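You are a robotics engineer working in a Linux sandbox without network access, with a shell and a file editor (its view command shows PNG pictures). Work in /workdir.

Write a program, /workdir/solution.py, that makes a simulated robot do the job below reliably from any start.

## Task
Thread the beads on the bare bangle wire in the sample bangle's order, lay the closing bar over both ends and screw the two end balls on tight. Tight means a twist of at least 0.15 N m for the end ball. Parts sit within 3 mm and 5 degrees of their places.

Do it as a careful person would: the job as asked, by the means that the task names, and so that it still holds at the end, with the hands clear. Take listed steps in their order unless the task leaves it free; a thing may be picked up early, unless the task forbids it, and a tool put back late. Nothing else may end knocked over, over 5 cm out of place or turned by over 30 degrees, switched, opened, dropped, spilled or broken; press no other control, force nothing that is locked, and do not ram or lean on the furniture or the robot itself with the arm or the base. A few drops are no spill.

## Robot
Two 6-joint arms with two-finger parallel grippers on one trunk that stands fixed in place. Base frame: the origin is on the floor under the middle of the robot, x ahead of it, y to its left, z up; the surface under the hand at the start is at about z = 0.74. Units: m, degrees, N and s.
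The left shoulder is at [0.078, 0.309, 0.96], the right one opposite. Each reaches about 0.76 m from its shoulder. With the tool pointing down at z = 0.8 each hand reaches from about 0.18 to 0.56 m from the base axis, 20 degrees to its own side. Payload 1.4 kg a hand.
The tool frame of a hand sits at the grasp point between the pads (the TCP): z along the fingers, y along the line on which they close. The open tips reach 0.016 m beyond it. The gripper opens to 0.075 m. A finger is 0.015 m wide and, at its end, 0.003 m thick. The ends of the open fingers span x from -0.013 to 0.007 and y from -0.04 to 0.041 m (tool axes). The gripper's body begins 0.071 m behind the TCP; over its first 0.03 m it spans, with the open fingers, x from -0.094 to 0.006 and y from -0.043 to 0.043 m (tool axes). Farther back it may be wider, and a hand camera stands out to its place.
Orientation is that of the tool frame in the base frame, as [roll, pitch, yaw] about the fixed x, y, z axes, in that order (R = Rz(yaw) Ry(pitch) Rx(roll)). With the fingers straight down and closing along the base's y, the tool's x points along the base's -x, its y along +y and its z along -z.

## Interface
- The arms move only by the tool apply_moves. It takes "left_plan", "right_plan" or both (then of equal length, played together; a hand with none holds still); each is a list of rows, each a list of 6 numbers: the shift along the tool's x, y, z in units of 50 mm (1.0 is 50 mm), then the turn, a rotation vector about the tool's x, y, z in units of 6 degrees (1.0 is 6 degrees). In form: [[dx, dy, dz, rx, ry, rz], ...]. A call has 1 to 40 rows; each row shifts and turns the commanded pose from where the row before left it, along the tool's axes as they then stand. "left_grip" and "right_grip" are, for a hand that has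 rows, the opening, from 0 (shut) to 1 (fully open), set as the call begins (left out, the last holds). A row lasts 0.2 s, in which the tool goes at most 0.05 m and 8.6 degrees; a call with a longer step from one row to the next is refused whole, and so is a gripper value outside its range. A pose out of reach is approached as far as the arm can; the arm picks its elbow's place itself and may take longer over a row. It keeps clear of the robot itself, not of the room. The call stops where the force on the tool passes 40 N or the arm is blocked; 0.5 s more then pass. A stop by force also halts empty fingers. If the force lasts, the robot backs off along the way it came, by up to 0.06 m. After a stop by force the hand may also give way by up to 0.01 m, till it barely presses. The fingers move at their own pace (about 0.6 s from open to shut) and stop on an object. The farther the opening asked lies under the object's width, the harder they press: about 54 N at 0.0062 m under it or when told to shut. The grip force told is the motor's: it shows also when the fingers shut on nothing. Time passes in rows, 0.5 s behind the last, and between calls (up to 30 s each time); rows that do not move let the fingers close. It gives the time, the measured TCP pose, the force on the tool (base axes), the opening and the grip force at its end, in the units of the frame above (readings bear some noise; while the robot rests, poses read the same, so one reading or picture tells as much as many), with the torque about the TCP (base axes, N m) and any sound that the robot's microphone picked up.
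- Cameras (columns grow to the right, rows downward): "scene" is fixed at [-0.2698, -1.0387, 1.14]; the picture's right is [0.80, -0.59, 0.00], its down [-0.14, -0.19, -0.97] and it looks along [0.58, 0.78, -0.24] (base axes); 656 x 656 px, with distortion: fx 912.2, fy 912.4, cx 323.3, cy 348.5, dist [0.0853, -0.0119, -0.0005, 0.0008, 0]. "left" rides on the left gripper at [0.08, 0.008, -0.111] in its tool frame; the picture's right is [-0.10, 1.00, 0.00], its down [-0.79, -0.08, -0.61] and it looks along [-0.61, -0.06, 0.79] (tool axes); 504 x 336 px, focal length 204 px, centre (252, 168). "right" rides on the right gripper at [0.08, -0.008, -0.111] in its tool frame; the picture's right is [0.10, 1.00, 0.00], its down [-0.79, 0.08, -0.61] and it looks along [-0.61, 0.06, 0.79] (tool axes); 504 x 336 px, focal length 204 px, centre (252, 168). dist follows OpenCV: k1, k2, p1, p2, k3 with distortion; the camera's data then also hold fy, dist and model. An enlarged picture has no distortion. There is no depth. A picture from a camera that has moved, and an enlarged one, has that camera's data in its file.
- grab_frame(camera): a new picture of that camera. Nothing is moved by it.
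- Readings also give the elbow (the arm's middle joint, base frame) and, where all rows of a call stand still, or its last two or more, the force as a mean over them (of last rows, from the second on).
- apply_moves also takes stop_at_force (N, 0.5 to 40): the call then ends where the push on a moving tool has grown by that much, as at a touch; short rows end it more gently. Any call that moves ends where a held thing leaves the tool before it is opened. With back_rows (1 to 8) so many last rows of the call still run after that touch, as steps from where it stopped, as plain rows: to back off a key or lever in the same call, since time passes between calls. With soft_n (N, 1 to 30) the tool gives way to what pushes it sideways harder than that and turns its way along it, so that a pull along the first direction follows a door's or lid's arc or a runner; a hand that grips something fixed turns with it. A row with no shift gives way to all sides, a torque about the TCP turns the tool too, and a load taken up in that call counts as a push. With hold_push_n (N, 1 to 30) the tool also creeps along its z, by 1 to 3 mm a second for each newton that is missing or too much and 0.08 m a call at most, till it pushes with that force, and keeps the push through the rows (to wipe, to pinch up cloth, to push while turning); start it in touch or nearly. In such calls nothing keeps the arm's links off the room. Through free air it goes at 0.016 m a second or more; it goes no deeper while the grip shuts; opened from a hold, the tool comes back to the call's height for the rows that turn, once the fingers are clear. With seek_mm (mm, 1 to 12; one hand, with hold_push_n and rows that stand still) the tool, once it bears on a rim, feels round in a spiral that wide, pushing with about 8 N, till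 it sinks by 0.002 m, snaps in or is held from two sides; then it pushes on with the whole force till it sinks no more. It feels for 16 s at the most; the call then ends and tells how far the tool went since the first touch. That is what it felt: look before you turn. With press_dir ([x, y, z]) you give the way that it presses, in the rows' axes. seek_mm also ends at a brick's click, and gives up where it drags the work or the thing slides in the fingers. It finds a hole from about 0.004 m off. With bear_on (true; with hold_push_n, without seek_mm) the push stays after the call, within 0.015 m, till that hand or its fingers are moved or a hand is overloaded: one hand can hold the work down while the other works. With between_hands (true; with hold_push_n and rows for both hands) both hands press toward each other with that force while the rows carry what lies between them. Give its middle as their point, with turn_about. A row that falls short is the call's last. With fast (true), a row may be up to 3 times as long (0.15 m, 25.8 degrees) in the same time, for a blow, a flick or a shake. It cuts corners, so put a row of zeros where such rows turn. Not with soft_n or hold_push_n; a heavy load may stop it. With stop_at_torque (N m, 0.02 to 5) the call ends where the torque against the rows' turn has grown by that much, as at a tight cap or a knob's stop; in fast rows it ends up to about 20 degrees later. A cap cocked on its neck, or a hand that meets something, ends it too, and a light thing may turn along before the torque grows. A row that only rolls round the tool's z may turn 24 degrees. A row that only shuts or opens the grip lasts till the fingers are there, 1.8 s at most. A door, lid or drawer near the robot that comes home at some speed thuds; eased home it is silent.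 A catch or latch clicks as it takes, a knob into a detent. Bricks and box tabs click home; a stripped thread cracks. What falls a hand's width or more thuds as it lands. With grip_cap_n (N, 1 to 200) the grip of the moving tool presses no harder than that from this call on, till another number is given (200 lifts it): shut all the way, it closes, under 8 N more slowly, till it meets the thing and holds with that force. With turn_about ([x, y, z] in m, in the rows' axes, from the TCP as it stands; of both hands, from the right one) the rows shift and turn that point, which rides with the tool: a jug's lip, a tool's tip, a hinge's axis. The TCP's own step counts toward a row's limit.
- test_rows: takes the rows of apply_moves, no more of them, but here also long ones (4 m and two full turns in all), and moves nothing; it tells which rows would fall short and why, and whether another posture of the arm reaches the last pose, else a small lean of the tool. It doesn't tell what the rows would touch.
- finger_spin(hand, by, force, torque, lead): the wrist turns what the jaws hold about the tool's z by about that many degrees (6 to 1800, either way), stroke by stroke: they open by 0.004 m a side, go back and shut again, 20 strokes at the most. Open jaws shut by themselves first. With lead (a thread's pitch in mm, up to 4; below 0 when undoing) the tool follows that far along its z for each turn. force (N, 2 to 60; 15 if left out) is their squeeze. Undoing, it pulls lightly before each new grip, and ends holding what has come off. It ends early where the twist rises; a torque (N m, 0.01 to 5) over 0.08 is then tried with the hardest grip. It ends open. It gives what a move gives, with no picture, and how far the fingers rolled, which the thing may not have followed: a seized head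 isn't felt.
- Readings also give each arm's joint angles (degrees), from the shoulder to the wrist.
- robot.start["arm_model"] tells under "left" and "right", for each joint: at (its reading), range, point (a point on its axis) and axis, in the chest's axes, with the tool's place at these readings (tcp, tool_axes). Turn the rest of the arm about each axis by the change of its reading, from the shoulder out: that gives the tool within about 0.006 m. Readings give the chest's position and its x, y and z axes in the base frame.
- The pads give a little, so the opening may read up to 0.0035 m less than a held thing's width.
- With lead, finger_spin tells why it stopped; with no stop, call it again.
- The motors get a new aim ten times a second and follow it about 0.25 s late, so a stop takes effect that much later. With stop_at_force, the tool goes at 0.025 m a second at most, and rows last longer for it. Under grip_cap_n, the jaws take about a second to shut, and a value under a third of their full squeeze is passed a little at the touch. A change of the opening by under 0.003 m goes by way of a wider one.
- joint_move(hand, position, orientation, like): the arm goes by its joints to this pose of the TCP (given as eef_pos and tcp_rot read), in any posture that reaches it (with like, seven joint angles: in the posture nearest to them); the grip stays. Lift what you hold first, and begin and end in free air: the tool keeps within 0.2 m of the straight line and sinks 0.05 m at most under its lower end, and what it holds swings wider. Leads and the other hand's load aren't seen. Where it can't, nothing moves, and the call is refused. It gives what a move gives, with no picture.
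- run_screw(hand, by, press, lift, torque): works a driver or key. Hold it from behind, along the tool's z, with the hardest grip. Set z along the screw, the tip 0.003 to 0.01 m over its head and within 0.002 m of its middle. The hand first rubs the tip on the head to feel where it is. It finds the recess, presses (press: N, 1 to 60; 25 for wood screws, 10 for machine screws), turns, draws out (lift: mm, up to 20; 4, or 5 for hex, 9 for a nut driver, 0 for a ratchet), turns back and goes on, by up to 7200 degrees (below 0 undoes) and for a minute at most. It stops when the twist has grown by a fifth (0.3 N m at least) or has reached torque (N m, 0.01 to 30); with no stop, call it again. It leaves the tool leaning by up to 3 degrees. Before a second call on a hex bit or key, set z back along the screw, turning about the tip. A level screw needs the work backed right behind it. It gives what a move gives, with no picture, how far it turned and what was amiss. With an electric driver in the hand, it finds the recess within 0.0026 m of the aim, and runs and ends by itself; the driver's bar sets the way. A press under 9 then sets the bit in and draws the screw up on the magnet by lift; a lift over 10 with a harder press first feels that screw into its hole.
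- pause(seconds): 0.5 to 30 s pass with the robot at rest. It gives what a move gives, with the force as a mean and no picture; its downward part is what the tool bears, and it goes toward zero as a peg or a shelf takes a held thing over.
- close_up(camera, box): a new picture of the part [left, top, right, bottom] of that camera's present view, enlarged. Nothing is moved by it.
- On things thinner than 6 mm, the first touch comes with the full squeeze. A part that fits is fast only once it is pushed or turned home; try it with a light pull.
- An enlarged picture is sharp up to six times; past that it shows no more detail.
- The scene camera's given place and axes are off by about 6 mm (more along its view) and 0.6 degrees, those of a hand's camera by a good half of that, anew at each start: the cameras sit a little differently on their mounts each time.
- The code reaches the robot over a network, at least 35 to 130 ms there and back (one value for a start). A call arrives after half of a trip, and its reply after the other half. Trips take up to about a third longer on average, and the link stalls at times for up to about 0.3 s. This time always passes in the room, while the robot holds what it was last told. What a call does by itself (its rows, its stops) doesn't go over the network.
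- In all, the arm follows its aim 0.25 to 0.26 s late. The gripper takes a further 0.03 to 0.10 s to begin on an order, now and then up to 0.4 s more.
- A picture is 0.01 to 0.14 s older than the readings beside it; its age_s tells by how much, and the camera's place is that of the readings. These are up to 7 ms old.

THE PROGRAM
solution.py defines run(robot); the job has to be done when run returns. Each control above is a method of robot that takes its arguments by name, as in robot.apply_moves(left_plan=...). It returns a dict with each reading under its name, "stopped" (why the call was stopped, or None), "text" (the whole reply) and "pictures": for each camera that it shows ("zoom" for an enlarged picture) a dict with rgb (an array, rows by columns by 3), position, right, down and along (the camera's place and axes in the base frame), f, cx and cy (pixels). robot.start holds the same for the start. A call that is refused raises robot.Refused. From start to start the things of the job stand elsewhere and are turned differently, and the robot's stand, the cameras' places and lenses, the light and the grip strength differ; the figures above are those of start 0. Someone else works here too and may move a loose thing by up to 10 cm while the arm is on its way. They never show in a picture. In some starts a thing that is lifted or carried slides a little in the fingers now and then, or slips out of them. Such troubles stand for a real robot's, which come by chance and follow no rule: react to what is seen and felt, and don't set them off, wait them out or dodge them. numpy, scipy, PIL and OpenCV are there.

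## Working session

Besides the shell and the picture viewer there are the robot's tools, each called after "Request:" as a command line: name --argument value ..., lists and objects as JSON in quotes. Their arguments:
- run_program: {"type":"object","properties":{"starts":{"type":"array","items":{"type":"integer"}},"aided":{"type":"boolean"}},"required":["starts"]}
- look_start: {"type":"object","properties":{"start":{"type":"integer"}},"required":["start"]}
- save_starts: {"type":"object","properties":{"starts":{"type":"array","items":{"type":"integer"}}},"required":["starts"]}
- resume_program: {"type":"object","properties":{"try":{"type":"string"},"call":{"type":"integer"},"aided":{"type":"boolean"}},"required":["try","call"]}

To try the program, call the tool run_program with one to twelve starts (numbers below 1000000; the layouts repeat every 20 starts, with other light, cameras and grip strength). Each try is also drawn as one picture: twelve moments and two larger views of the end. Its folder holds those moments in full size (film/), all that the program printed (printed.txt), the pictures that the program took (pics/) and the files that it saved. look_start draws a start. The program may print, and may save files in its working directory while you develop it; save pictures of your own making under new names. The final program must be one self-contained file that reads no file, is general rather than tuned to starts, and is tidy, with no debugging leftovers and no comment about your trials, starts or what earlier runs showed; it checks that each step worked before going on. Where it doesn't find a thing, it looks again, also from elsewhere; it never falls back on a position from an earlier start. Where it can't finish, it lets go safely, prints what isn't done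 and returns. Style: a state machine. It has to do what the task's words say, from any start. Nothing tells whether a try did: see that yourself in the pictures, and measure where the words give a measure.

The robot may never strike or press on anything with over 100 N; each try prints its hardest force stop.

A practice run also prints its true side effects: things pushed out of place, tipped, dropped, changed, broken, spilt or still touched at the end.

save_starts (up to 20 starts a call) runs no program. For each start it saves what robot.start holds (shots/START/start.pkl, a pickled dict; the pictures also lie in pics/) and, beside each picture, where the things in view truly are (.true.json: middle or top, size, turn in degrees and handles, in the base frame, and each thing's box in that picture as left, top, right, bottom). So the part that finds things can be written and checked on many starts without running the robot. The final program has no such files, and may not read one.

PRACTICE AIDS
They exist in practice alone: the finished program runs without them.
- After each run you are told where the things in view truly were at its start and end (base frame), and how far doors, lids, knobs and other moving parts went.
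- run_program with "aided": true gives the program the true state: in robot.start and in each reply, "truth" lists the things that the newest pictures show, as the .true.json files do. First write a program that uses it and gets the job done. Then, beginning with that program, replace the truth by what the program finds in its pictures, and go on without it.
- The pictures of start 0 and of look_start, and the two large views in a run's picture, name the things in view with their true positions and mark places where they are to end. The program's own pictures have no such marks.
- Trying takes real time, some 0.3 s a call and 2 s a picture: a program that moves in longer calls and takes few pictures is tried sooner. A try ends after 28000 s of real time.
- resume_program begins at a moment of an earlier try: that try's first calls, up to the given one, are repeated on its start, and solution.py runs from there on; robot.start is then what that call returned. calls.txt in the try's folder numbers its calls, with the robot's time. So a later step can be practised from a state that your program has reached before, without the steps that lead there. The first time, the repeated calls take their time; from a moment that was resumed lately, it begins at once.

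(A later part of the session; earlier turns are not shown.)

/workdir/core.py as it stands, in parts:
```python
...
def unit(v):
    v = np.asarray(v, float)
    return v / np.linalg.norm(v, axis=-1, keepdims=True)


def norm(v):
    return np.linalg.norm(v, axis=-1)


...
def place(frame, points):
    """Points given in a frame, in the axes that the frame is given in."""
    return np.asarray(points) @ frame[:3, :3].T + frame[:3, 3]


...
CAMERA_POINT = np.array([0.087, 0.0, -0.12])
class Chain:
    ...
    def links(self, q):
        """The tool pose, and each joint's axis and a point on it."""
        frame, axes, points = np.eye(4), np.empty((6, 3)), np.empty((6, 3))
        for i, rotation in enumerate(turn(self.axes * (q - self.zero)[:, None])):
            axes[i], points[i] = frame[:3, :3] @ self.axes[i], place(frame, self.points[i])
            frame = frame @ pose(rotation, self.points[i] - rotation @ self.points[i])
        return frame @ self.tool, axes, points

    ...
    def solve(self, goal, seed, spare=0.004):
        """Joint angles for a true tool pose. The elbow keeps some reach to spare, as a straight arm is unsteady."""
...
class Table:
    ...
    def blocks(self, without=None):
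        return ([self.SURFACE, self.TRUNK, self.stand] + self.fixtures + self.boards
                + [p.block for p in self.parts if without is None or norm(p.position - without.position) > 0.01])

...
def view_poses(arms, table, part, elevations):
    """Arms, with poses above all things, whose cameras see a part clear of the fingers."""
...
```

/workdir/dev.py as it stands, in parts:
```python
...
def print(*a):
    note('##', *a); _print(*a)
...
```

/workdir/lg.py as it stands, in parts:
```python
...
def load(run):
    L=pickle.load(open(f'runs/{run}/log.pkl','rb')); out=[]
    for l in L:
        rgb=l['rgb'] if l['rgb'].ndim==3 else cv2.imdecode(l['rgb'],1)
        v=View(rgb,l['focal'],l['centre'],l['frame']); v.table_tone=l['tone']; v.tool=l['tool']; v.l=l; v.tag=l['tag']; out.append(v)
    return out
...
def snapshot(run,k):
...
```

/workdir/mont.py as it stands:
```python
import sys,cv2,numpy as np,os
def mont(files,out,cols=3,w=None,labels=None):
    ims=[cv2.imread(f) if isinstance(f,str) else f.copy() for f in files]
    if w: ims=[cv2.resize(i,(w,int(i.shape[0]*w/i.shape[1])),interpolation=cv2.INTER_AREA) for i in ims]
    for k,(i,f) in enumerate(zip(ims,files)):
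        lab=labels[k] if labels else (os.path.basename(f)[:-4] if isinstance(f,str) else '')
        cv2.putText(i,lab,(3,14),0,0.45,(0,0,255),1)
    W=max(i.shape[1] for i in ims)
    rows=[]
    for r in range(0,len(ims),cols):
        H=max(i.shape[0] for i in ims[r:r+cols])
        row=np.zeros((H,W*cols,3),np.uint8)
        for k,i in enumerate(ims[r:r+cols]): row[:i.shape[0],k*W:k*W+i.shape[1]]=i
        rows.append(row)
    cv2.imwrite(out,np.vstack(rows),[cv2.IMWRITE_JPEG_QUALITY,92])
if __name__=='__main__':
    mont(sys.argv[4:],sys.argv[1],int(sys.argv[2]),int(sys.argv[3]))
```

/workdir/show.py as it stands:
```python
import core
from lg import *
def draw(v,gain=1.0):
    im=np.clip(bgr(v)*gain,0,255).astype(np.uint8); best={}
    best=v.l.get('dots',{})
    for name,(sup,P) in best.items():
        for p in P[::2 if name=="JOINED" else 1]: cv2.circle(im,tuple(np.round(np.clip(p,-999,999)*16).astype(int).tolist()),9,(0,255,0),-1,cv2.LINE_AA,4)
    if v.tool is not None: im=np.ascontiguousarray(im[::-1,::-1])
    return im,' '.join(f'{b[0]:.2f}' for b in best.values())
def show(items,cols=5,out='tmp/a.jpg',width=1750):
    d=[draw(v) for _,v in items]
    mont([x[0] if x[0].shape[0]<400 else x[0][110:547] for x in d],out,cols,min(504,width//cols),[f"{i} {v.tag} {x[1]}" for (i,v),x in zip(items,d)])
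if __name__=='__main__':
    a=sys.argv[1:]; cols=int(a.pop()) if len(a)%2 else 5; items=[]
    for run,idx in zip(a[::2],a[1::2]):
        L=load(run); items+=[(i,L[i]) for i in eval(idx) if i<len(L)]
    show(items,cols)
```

View /workdir/tmp/a.jpg

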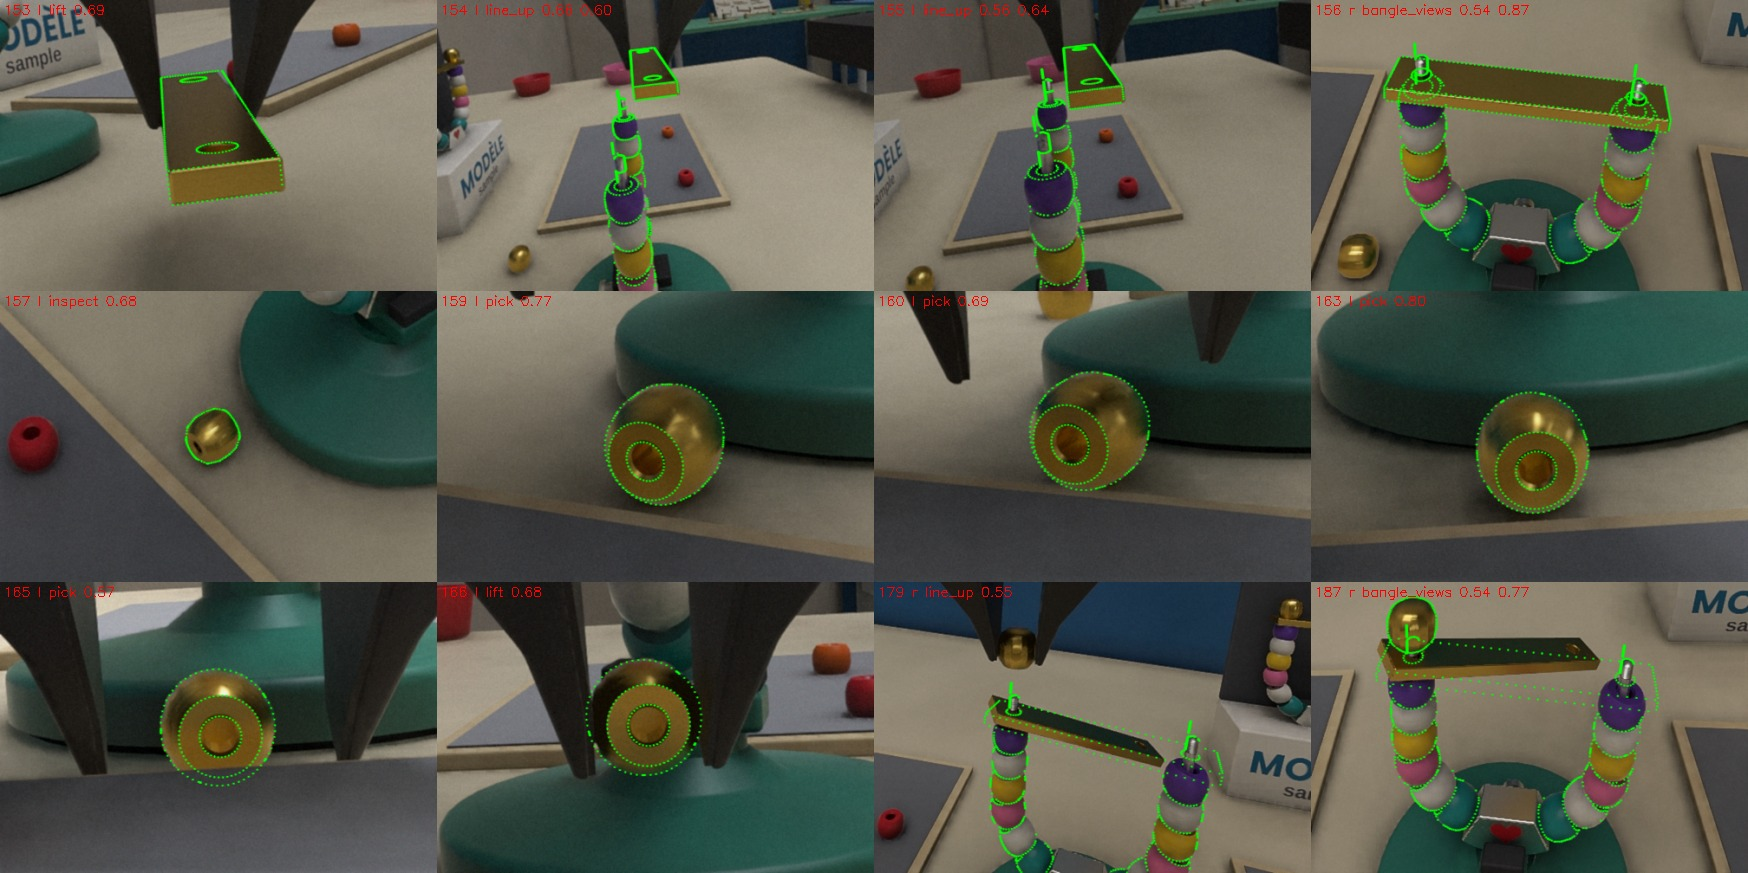

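```bash
cd /workdir && cat > an51.py <<'E'
from lg import *
for run,sn in (('029_start314',43),('029_start314',109),('029_start314',127)):
    job=snapshot(run,sn); print(run,job.part.position)
    for arm,g in itertools.islice(view_poses(job.arms,job.table,job.part,(58,70,50,40,33)),3):
        q=arm.solve(g,arm.zero)[0]; t,ax,p=arm.links(q); print(' ',arm.side,g[:3,3]*1e3,np.degrees(q),'cam',place(t,CAMERA_POINT)*1e3,'d',round(norm((place(t,CAMERA_POINT)-arm.foot)[:2])*1e3))
rows=[]
for run in glob.glob('runs/02[6-9]*'):
    job=snapshot(run[5:],3); arms={a.side:a for a in job.arms}
    for m in pickle.load(open(run+'/moves.pkl','rb')):
        a=arms[m[0]]; t,ax,p=a.links(m[5]); c=place(t,CAMERA_POINT); u=unit(p[2]-p[1]); d=norm(c-p[1]-u*np.clip((c-p[1])@u,0,.26))
        rows.append((round(norm((c-a.foot)[:2])*1e3),round(d*1e3),run[5:],m[0],np.degrees(m[5]),c*1e3))
for r in sorted(rows,key=lambda r:r[0])[:14]: print(*r)
E
python3 an51.py; grep -E '^\[(8[0-9]|13[0-9])\]' runs/029_start314/trace.txt | grep -E 'inspect |!!' | grep -v '>>' | cut -c1-150; grep -E 'inspect purple|purple bead is|>> survey' runs/029_start216/trace.txt | cut -c1-120 | grep -v '##'
```

```text
029_start314 [ 0.23  0.18  0.75]
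  left [ 171.14  285.43  955.00] [ -3.62 -44.73 136.15  78.52  72.04 -66.63] cam [  109.91   403.42  1039.61] d 115
  left [ 199.75  174.65  955.00] [ 37.99 -14.10 121.57  69.10  93.57  33.47] cam [  100.53   180.19  1068.68] d 126
  left [ 227.81  262.13  955.00] [ 14.42 -25.57 128.06  73.48  78.67 -79.81] cam [  229.71   377.39  1057.70] d 187
029_start314 [ 0.23  0.18  0.75]
  left [ 171.14  285.43  955.00] [ -3.62 -44.73 136.15  78.52  72.04 -66.63] cam [  109.91   403.42  1039.61] d 115
  left [ 199.75  174.65  955.00] [ 37.99 -14.10 121.57  69.10  93.57  33.47] cam [  100.53   180.19  1068.68] d 126
  left [ 227.81  262.13  955.00] [ 14.42 -25.57 128.06  73.48  78.67 -79.81] cam [  229.71   377.39  1057.70] d 187
029_start314 [ 0.23  0.18  0.75]
  left [ 171.14  285.43  955.00] [ -3.62 -44.73 136.15  78.52  72.04 -66.63] cam [  109.91   403.42  1039.61] d 115
  left [ 199.75  174.65  955.00] [ 37.99 -14.10 121.57  69.10  93.57  33.47] cam [  100.53   180.19  1068.68] d 126
  left [ 227.81  262.13  955.00] [ 14.42 -25.57 128.06  73.48  78.67 -79.81] cam [  229.71   377.39  1057.70] d 187
107 147 029_start314 left [  1.44 -41.78 121.65  86.37  74.05 -59.91] [  108.71   394.99  1098.00]
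108 152 029_start314 left [  2.47 -41.30 120.00  86.38  74.33 -59.82] [  112.93   394.25  1104.05]
110 151 029_start314 left [ -1.33 -40.08 120.25  86.87  74.28 -60.33] [  109.02   398.13  1102.76]
110 150 029_start314 left [  0.41 -41.08 121.42  86.16  73.81 -61.13] [  112.09   396.81  1098.19]
111 150 029_start314 left [ -0.39 -40.55 121.78  86.17  74.02 -61.33] [  111.89   398.04  1096.97]
111 151 029_start314 left [ -0.93 -40.79 121.41  86.15  73.64 -61.52] [  111.40   398.22  1097.82]
112 143 029_start314 left [ -6.55 -39.50 125.20  83.65  73.86 -60.54] [  104.73   402.42  1082.37]
112 152 029_start314 left [ -1.13 -41.86 121.91  86.37  73.42 -63.27] [  110.96   399.87  1096.64]
113 151 029_start314 left [ -1.12 -40.68 122.05  86.52  72.74 -63.31] [  113.59   399.04  1094.39]
113 149 029_start314 left [ -4.50 -39.87 123.05  86.18  73.55 -62.66] [  107.61   402.48  1091.41]
113 150 029_start314 left [ -2.11 -42.14 123.33  86.37  72.33 -64.77] [  110.57   400.73  1090.03]
115 152 029_start314 left [ -2.51 -39.14 121.79  86.67  72.74 -63.58] [  115.16   400.75  1094.41]
115 151 029_start314 left [ -3.27 -41.40 123.42  86.65  72.01 -65.87] [  111.67   402.47  1088.97]
115 153 029_start314 left [ -2.59 -39.59 122.08  86.51  73.79 -63.41] [  113.32   402.01  1095.36]
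[81] inspect white bead 0.356 [ 682.35  575.66  753.40] [-0.31  0.95  0.00]
[83] inspect white bead 0 [ 670.78  692.69  753.00] [ 0.00  0.00  1.00]
[85] inspect white bead 0.783 [ 371.34   39.20  747.67] [ 0.00 -0.00  1.00]
[133] inspect white bead 0.627 [633.80 -27.89 748.80] [ 0.00  0.00  1.00]
[-1] >> survey call 0 snap 0 t=0 real=0 
[126] inspect purple bead 0.817 [ 679.50  362.00  740.27] [-0.00  0.00  1.00]
[130] inspect purple bead 0 [ 639.70  358.02  740.27] [-0.00  0.00  1.00]
[132] inspect purple bead 0.851 [ 667.64  359.31  740.47] [ 0.00 -0.00  1.00]
[136] inspect purple bead 0.787 [ 632.28  355.66  740.78] [-0.00  0.00  1.00]
[140] inspect purple bead 0.847 [ 599.82  352.05  740.35] [ 0.00 -0.00  1.00]
[144] inspect purple bead 0 [ 566.85  374.70  740.35] [ 0.00 -0.00  1.00]
[146] inspect purple bead 0.792 [ 589.65  362.87  740.53] [-0.00  0.00  1.00]
[150] inspect purple bead 0 [ 549.71  365.12  740.53] [-0.00  0.00  1.00]
[152] inspect purple bead 0.814 [ 583.85  364.03  740.43] [ 0.00 -0.00  1.00]
[156] inspect purple bead 0.775 [ 534.76  254.84  750.52] [-0.00  0.00  1.00]
[164] inspect purple bead 0 [ 543.91  366.15  740.43] [ 0.00 -0.00  1.00]
[166] inspect purple bead 0.838 [ 576.28  366.00  740.70] [-0.00  0.00  1.00]
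[170] inspect purple bead 0 [ 536.61  360.93  740.70] [-0.00  0.00  1.00]
[172] inspect purple bead 0.816 [ 569.08  363.14  740.46] [ 0.00 -0.00  1.00]
[176] inspect purple bead 0 [ 529.13  365.19  740.46] [ 0.00 -0.00  1.00]
[178] inspect purple bead 0.774 [ 561.20  367.18  740.44] [ 0.00 -0.00  1.00]
[182] inspect purple bead 0 [ 521.56  361.86  740.44] [ 0.00 -0.00  1.00]
[184] inspect purple bead 0.81 [ 555.51  365.85  740.78] [-0.00  0.00  1.00]
[188] inspect purple bead 0 [ 515.86  360.58  740.78] [-0.00  0.00  1.00]
[190] inspect purple bead 0.768 [ 546.34  364.31  740.75] [ 0.00 -0.00  1.00]
[194] inspect purple bead 0 [ 506.38  366.03  740.75] [ 0.00 -0.00  1.00]
[196] inspect purple bead 0.827 [ 538.79  365.63  740.70] [-0.00  0.00  1.00]
[200] inspect purple bead 0 [ 498.82  367.16  740.70] [-0.00  0.00  1.00]
[202] inspect purple bead 0.793 [ 531.26  366.79  740.82] [ 0.00 -0.00  1.00]
[207] inspect purple bead 0.848 [ 340.14    0.13  743.15] [-0.00 -0.00  1.00]
```

```bash
cd /workdir && cat > an52.py <<'E'
from lg import *
import re
run='029_start216'; T=open(f'runs/{run}/trace.txt').read().split('\n')
sn=[int(l.split()[6]) for l in T if '>> plan' in l and l.split()[-1]=='10']; print(sn)
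print(*[l for l in T if 'drag ' in l and '>>' not in l][:8],sep='\n')
job=snapshot(run,sn[0]); t=job.table
for b in t.blocks(): 
    if b.top>.76: print(b)
print([(p.kind,p.position) for p in t.parts])
for a in job.arms: print(a.errors[9:12]*1e3)
rows=[]
for run in glob.glob('runs/02[6-9]*'):
    if '314' in run: continue
    job=snapshot(run[5:],3); arms={a.side:a for a in job.arms}
    for m in pickle.load(open(run+'/moves.pkl','rb')):
        a=arms[m[0]]; t,ax,p=a.links(m[5]); c=place(t,CAMERA_POINT)
        rows.append((round(norm((c-a.foot)[:2])*1e3),run[5:],m[0],np.degrees(m[5]),c*1e3))
for r in sorted(rows,key=lambda r:r[0])[:5]: print(*r)
for r in sorted(rows,key=lambda r:r[3][1])[:5]: print(*r)
E
python3 an52.py; python3 show.py 029_start216 "[126,128,129,131,142,143,145]" 029_start314 "[81,82,83]" 5
```

```text
[115, 122, 126, 130, 137, 144, 148]
[126] drag left [   5.71  120.00   90.00]
[132] drag left [   5.57  120.00   90.00]
[136] drag left [   5.55  120.00   90.00]
[140] drag left [-34.49 120.00 -90.00]
[146] drag left [ -3.23 120.00  90.00]
[152] drag left [ -3.03 120.00  90.00]
[166] drag left [   7.28  120.00   90.00]
[172] drag left [ -2.93 120.00  90.00]
Block(middle=array([ 0.00,  0.00,  0.00]), top=0.875, size=(0.33, 0.9), yaw=0.0, radius=0.0)
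Block(middle=array([ 0.89, -0.37,  0.78]), top=0.85, size=(0.2460000216960907, 0), yaw=-90.0, radius=0.023000001907348633)
Block(middle=array([ 0.73, -0.51,  0.78]), top=0.85, size=(0.029994122684001923, 0), yaw=-62.241403579711914, radius=0.043034955859184265)
Block(middle=array([ 0.52, -0.51,  0.78]), top=0.78, size=(0.009999990463256836, 0), yaw=-90.0, radius=0.04399999976158142)
Block(middle=array([ 0.49,  0.05,  0.86]), top=np.float64(0.8723187027597943), size=(0, 0.072), yaw=0.4667819613706544, radius=0.008)
Block(middle=array([ 0.76, -0.09,  0.89]), top=0.795, size=(0.055, 0.112), yaw=-39.766920663477855, radius=0.0)
Block(middle=array([ 0.76, -0.10,  0.89]), top=0.92, size=(0.036, 0.1), yaw=-39.766920663477855, radius=0.0)
[('bar', array([ 0.55,  0.48,  0.75])), ('ball', array([ 0.63, -0.06,  0.75])), ('red', array([ 0.46, -0.06,  0.75])), ('purple', array([ 0.54,  0.25,  0.75])), ('orange', array([ 0.46, -0.16,  0.75])), ('red', array([ 0.50,  0.17,  0.75])), ('ball', array([ 0.28,  0.13,  0.75])), ('blue', array([ 0.50,  0.28,  0.75])), ('purple', array([ 0.68,  0.36,  0.74]))]
[-1.84 -0.82 -2.57]
[-2.84 -5.28 -3.43]
117 028_start206 right [  5.32 -13.06 120.78  57.41  89.86   5.11] [ 175.19 -277.60 1049.96]
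117 029_start216 right [ 45.33 -12.10 119.15  59.81  93.89   4.63] [ 136.84 -211.72 1056.23]
118 028_start206 right [ -3.45 -13.02 120.52  57.54  90.00   4.85] [ 177.65 -296.16 1050.76]
119 028_start202 left [ 33.42 -11.92 118.74  59.84  90.21   5.94] [  151.44   223.66  1057.94]
119 028_start202 left [  5.53 -12.01 118.70  60.04  89.91   5.99] [  175.94   275.01  1058.62]
124 029_start302 right [ 24.64 -27.24 129.68  63.00  98.47  43.29] [ 109.68 -186.52 1047.76]
125 028_start202 right [ 25.52 -27.19 129.10  63.96  98.71  44.31] [ 108.08 -184.64 1050.70]
158 027_start118 right [  1.21 -23.70 152.61  19.97  60.83 -45.37] [ 207.30 -355.66  909.99]
161 027_start118 right [  0.15 -23.20 151.64  20.77  59.74 -46.34] [ 210.47 -358.06  911.96]
170 028_start202 right [ -6.74 -22.94 150.98  24.95  55.37 -54.72] [ 209.77 -379.80  911.30]
```

View /workdir/tmp/a.jpg

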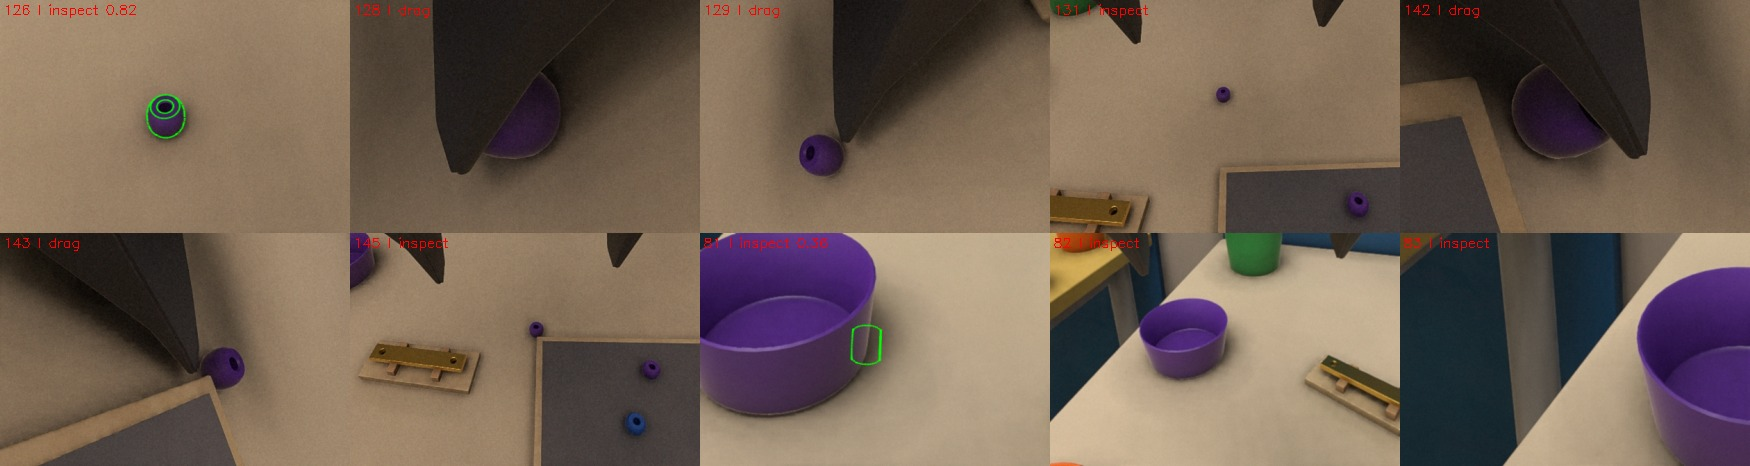

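```bash
cd /workdir && ls && wc -l src/*.py
```

```text
an1.py
an10.py
an11.py
an12.py
an13.py
an14.py
an15.py
an16.py
an17.py
an18.py
an19.py
an2.py
an20.py
an21.py
an22.py
an23.py
an24.py
an25.py
an26.py
an27.py
an28.py
an29.py
an3.py
an30.py
an31.py
an32.py
an33.py
an34.py
an35.py
an36.py
an37.py
an38.py
an39.py
an4.py
an40.py
an41.py
an42.py
an43.py
an44.py
an45.py
an46.py
an47.py
an48.py
an49.py
an5.py
an50.py
an51.py
an52.py
an6.py
an7.py
an8.py
an9.py
build.py
core.py
dev.py
ed.py
exp.py
exp_old.py
exp_screw.py
exp_t.py
kin.py
lg.py
mkcache.py
mont.py
old
pics
quick.py
resume.py
runs
shots
show.py
solution.py
src
start0
summ.py
sunk.py
tmp
vis.py
   96 src/00_base.py
  115 src/10_kin.py
  103 src/20_view.py
  102 src/30_round.py
  182 src/35_shape.py
  109 src/40_calib.py
  127 src/45_layout.py
  155 src/47_parts.py
  111 src/48_table.py
  127 src/50_arm.py
   60 src/60_survey.py
  163 src/65_plan.py
  445 src/80_job.py
 1895 total
```

```bash
cd /workdir && cat src/00_base.py src/10_kin.py src/20_view.py
```

```text
"""Make a bangle like the sample: thread the beads, lay the closing bar, screw on the end balls."""
import itertools
from dataclasses import dataclass, field

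import cv2
import numpy as np
from scipy.optimize import least_squares
from scipy.spatial.transform import Rotation

# Sizes of the parts and of the work place (m).
TABLE_Z = 0.74
BOARD_HEIGHT = 0.007
RADIUS = 0.008
BEAD_HEIGHT = 0.012
BALL_HEIGHT = 0.015
WIRE_RADIUS = 0.002
WIRE_SPAN = 0.072
WIRE_TOP_Z = TABLE_Z + 0.127
BAR_SIZE = np.array([0.092, 0.016, 0.005])
BAR_REST_Z = TABLE_Z + 0.0185
CLEAR_Z = TABLE_Z + 0.215
UP = np.array([0.0, 0.0, 1.0])


class Trouble(Exception):
    """A step did not work out."""


# ---------------------------------------------------------------- geometry

def unit(v):
    v = np.asarray(v, float)
    return v / np.linalg.norm(v, axis=-1, keepdims=True)


def norm(v):
    return np.linalg.norm(v, axis=-1)


def turn(vector):
    return Rotation.from_rotvec(vector).as_matrix()


def turn_vector(matrix):
    return Rotation.from_matrix(matrix).as_rotvec()


def pose(rotation, position):
    out = np.eye(4)
    out[:3, :3], out[:3, 3] = rotation, position
    return out


def upright(yaw, position, tilt=0.0):
    """A frame with this heading, whose z leans that way by the tilt (degrees)."""
    return pose(Rotation.from_euler('ZY', [yaw, tilt], degrees=True).as_matrix(), position)


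def shifted(frame, shift):
    return pose(frame[:3, :3], frame[:3, 3] + shift)


def place(frame, points):
    """Points given in a frame, in the axes that the frame is given in."""
    return np.asarray(points) @ frame[:3, :3].T + frame[:3, 3]


def local(frame, points):
    return (np.asarray(points) - frame[:3, 3]) @ frame[:3, :3]


def tool_rotation(yaw, pitch, roll=0.0):
    """Fingers straight down, then swung out by pitch toward the heading yaw (degrees)."""
    return Rotation.from_euler('ZYZ', [yaw, 180 - pitch, roll], degrees=True).as_matrix()


def pose_with(rotation, tool_point, position):
    """The tool pose that puts a point of the tool at a position."""
    return pose(rotation, np.asarray(position) - rotation @ tool_point)


def heading(v):
    return float(np.degrees(np.arctan2(v[1], v[0])))


def level(degrees):
    a = np.radians(degrees)
    return np.stack([np.cos(a), np.sin(a), np.zeros_like(a)], -1)


def wrap(degrees, period=360.0):
    return (degrees + period / 2) % period - period / 2


def circle(n):
    return level(np.arange(n) * 360.0 / n)[:, :2]
# ---------------------------------------------------------------- arms

JOINTS = [0, 1, 3, 4, 5, 6]
HAND_MASS_POINT = np.array([-0.0445, 0.0, -0.12])
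CAMERA_POINT = np.array([0.087, 0.0, -0.12])


class Chain:
    """Kinematics of one arm, and how the true hand and camera lie off the readings.

    errors: joint offsets (6), sag of the three pitch joints (3), shift of the arm's foot (3),
    turn (3) and shift (3) of the camera on its mount.
    """
    USUAL_ERRORS = np.r_[np.zeros(6), np.radians([0.5, 0.5, 2.0]), np.zeros(9)]
    ERROR_SCALE = np.r_[np.radians([0.5, 0.6, 0.6, 3, 3, 3]), np.radians([0.7, 1, 2]), 0.015, 0.008, 0.01,
                        np.radians([0.3] * 3), 0.004, 0.004, 0.008]

    def __init__(self, start, side):
        model, chest = start['arm_model'][side], np.array(start['chest position'])
        self.side = side
        self.zero = np.radians(model['at'])[JOINTS]
        self.limits = np.radians(model['range'])[JOINTS]
        self.points = np.array(model['point'])[JOINTS] + chest
        self.axes = unit(np.array(model['axis'])[JOINTS])
        self.tool = pose(Rotation.from_matrix(np.transpose(model['tool_axes'])).as_matrix(), model['tcp'] + chest)
        self.foot = self.points[0]
        self.given_mount = np.linalg.inv(self.read_pose(start)) @ camera_pose(start['pictures'][side])
        self.errors = self.USUAL_ERRORS.copy()
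        self.table_tone = np.zeros(3)

    def read_pose(self, reading):
        rotation = Rotation.from_euler('xyz', reading[self.side + '_tcp_rot'], degrees=True)
        return pose(rotation.as_matrix(), reading[self.side + '_eef_pos'])

    def read_joints(self, reading):
        seed = np.radians(reading[self.side + '_joint angles'])[JOINTS]
        return self.invert(self.read_pose(reading), seed, self.nominal, self.limits + [-0.05, 0.05])[0]

    def links(self, q):
        """The tool pose, and each joint's axis and a point on it."""
        frame, axes, points = np.eye(4), np.empty((6, 3)), np.empty((6, 3))
        for i, rotation in enumerate(turn(self.axes * (q - self.zero)[:, None])):
            axes[i], points[i] = frame[:3, :3] @ self.axes[i], place(frame, self.points[i])
            frame = frame @ pose(rotation, self.points[i] - rotation @ self.points[i])
        return frame @ self.tool, axes, points

    def nominal(self, q):
        return self.links(q)[0]

    def jacobian(self, q, tool_point=(0.0, 0.0, 0.0)):
        tool, axes, points = self.links(q)
        return np.vstack([np.cross(axes, place(tool, tool_point) - points).T, axes.T])

    def wrist_spheres(self, q):
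        """Spheres that cover the wrist and the forearm's end: x, y, z (tool axes) and radius."""
        tool, axes, points = self.links(q)
        middle = points[4] - 0.039 * axes[4]
        centres = [*np.linspace(points[5], middle, 3), *np.linspace(middle, points[3], 4),
                   *np.linspace(middle, middle + 0.07 * axes[4], 4), *np.linspace(points[3], points[2], 10)[:4]]
        return np.c_[local(tool, centres), np.full(len(centres), 0.035)]

    def true(self, q):
        bent = q + self.errors[:6]
        bent[1:4] -= self.errors[6:9] * (self.jacobian(q, HAND_MASS_POINT)[2, 1:4] + [0.35, 0.25, 0.05])
        tool = self.nominal(bent)
        return shifted(tool, self.offset(tool[:3, 3]))

    def offset(self, point):
        """The shift of the whole arm, and that the hand travels a little less far than it is read to."""
        return self.errors[9:12] - [0.007, 0.014, 0] * (point - [0.4, self.foot[1] / 2, 0])

    @property
    def mount(self):
        return self.given_mount @ pose(turn(self.errors[12:15]), self.errors[15:18])

    def bearing(self, point):
        return heading(point - self.foot)

    def solve(self, goal, seed, spare=0.004):
        """Joint angles for a true tool pose. The elbow keeps some reach to spare, as a straight arm is unsteady."""
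        upper, lower = np.diff(self.points[1:4], axis=0)
        outward = self.offset(goal[:3, 3]) @ level(self.bearing(goal[:3, 3]))
        spare += max(outward, -outward - 0.008, 0)
        limits = self.limits + [0.03, -0.03]
        limits[2, 0] = (self.zero[2] - np.arccos(unit(upper) @ unit(lower))
                        + 2 * np.arccos(1 - spare / (norm(upper) + norm(lower))))
        return self.invert(goal, seed, self.true, limits)

    def reaches(self, goal, spare=0.01):
        """Whether the arm gets to a pose, with the camera clear of the robot's trunk."""
        q, miss = self.solve(goal, self.zero, spare)
        camera = place(self.nominal(q), CAMERA_POINT)
        over_trunk = camera[2] > 0.92 and norm((camera - self.foot)[:2]) > 0.115
        return miss < 3e-4 and (camera[0] > 0.205 or abs(camera[1]) > 0.48 or over_trunk)

    def invert(self, goal, q, forward, limits):
        """Joint angles for a tool pose, and by how much they miss it."""
        weights = np.array([1, 1, 1, 0.2, 0.2, 0.2])
        for _ in range(25):
            now = forward(q)
            miss = weights * np.r_[goal[:3, 3] - now[:3, 3], turn_vector(goal[:3, :3] @ now[:3, :3].T)]
            jac = weights[:, None] * self.jacobian(q)
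            for _ in range(2):
                step = np.linalg.solve(jac.T @ jac + 2e-5 * np.eye(6), jac.T @ miss)
                jac[:, np.clip(q + step, *limits.T) == q] = 0
            if np.abs(step).max() < 1e-5:
                break
            q = np.clip(q + step * min(1.0, 0.4 / np.abs(step).max()), *limits.T)
        return q, norm(miss)


def finger_corners(opening, side):
    """The corners of one finger (tool axes)."""
    outline = [(0.007, 0.016, 0.003), (-0.006, 0.016, 0.003), (-0.075, -0.06, 0.0055), (0.007, -0.06, 0.0055)]
    return np.array([[x, side * (opening / 2 + t), z] for x, z, thick in outline for t in (0, thick)])
# ---------------------------------------------------------------- pictures

OPPONENT_COLOURS = np.float32([[1 / 3, 1 / 3, 1 / 3], [0.8, -0.8, 0], [-0.4, -0.4, 0.8]])
TONE_AXES = OPPONENT_COLOURS * np.float32([[1], [2.5], [2.5]])
TONE_FLOOR = 12


def camera_pose(picture):
    axes = np.transpose([picture['right'], picture['down'], picture['along']])
    return pose(Rotation.from_matrix(axes).as_matrix(), picture['position'])


class View:
    """A picture with its pinhole camera."""

    def __init__(self, rgb, focal, centre, frame):
        self.rgb, self.focal, self.centre, self.frame = rgb, focal, np.asarray(centre, float), frame

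    @property
    def eye(self):
        return self.frame[:3, 3]

    @property
    def matrix(self):
        return np.array([[self.focal, 0, self.centre[0]], [0, self.focal, self.centre[1]], [0, 0, 1]])

    def project(self, points):
        p = local(self.frame, points)
        return self.centre + self.focal * p[..., :2] / np.maximum(p[..., 2:], 1e-4)

    def ray(self, pixels):
        xy = (np.asarray(pixels, float) - self.centre) / self.focal
        return unit(np.concatenate([xy, np.ones_like(xy[..., :1])], -1)) @ self.frame[:3, :3].T

    def on_level(self, pixels, z):
        return meet_level(self.eye, self.ray(pixels), z)

    def pixels(self, step=1):
        rows, columns = self.rgb.shape[:2]
        return np.stack(np.meshgrid(np.arange(0.0, columns, step), np.arange(0.0, rows, step)), -1)

    def shows(self, points, margin=0.0):
        pixels = self.project(points)
        return np.all((pixels >= margin) & (pixels <= np.array(self.rgb.shape[1::-1]) - 1 - margin), -1)

    def covered(self, bodies, margin):
        """The mask of convex bodies, each given by its corners, with a margin in pixels."""
        mask = np.zeros(self.rgb.shape[:2], np.uint8)
        for corners in bodies:
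            hull = cv2.convexHull(np.clip(self.project(corners), -2e4, 2e4).astype(np.int32))
            cv2.polylines(cv2.fillConvexPoly(mask, hull, 1), [hull], True, 1, 2 * margin)
        return mask

    def facing(self, point, pixel_size, half):
        """The part round a point, as an upright camera aimed at it would see it: balls are circles there."""
        along = unit(point - self.eye)
        right = unit(np.cross(along, UP + [1e-3, 0, 0]))
        frame = pose(np.transpose([right, np.cross(along, right), along]), self.eye)
        out = View(None, norm(point - self.eye) / pixel_size, [half, half], frame)
        shrink = self.focal / out.focal
        source = cv2.GaussianBlur(self.rgb, (0, 0), 0.45 * shrink) if shrink > 1.3 else self.rgb
        warp = self.matrix @ self.frame[:3, :3].T @ frame[:3, :3] @ np.linalg.inv(out.matrix)
        out.rgb = cv2.warpPerspective(source, warp, (2 * half + 1,) * 2, borderMode=cv2.BORDER_REPLICATE,
                                      flags=cv2.INTER_CUBIC | cv2.WARP_INVERSE_MAP)
        return out


class HandView(View):
    """A picture of a hand's camera, which keeps the joint angles it was taken at."""

    def __init__(self, picture, chain, joints):
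        super().__init__(picture['rgb'], picture['f'], [picture['cx'] - 0.5, picture['cy'] - 0.5], None)
        self.chain, self.joints = chain, joints
        self.put(chain.true(joints))

    def put(self, tool):
        self.tool, self.frame = tool, tool @ self.chain.mount

    @property
    def table_tone(self):
        return self.chain.table_tone


def meet_level(eye, rays, z):
    return eye + rays * (z - eye[..., 2:]) / np.minimum(rays[..., 2:], -1e-3)


def sample(image, pixels):
    pixels = np.asarray(pixels, np.float32)
    shape = pixels.shape[:-1] + image.shape[2:]
    if not pixels.size:
        return np.zeros(shape, image.dtype)
    flat = pixels.reshape(-1, pixels.shape[-2], 2)
    return cv2.remap(image, flat[..., 0], flat[..., 1], cv2.INTER_LINEAR, borderMode=cv2.BORDER_REPLICATE).reshape(shape)


def tones(rgb, blur=0.7):
    """Lightness, redness and blueness on a log scale, where exposure and colour cast are mere offsets."""
    return cv2.transform(np.log(cv2.GaussianBlur(rgb.astype(np.float32), (0, 0), blur) + TONE_FLOOR), TONE_AXES)


def rgb_of(tone):
    return np.exp(np.linalg.solve(TONE_AXES, tone)) - TONE_FLOOR
```

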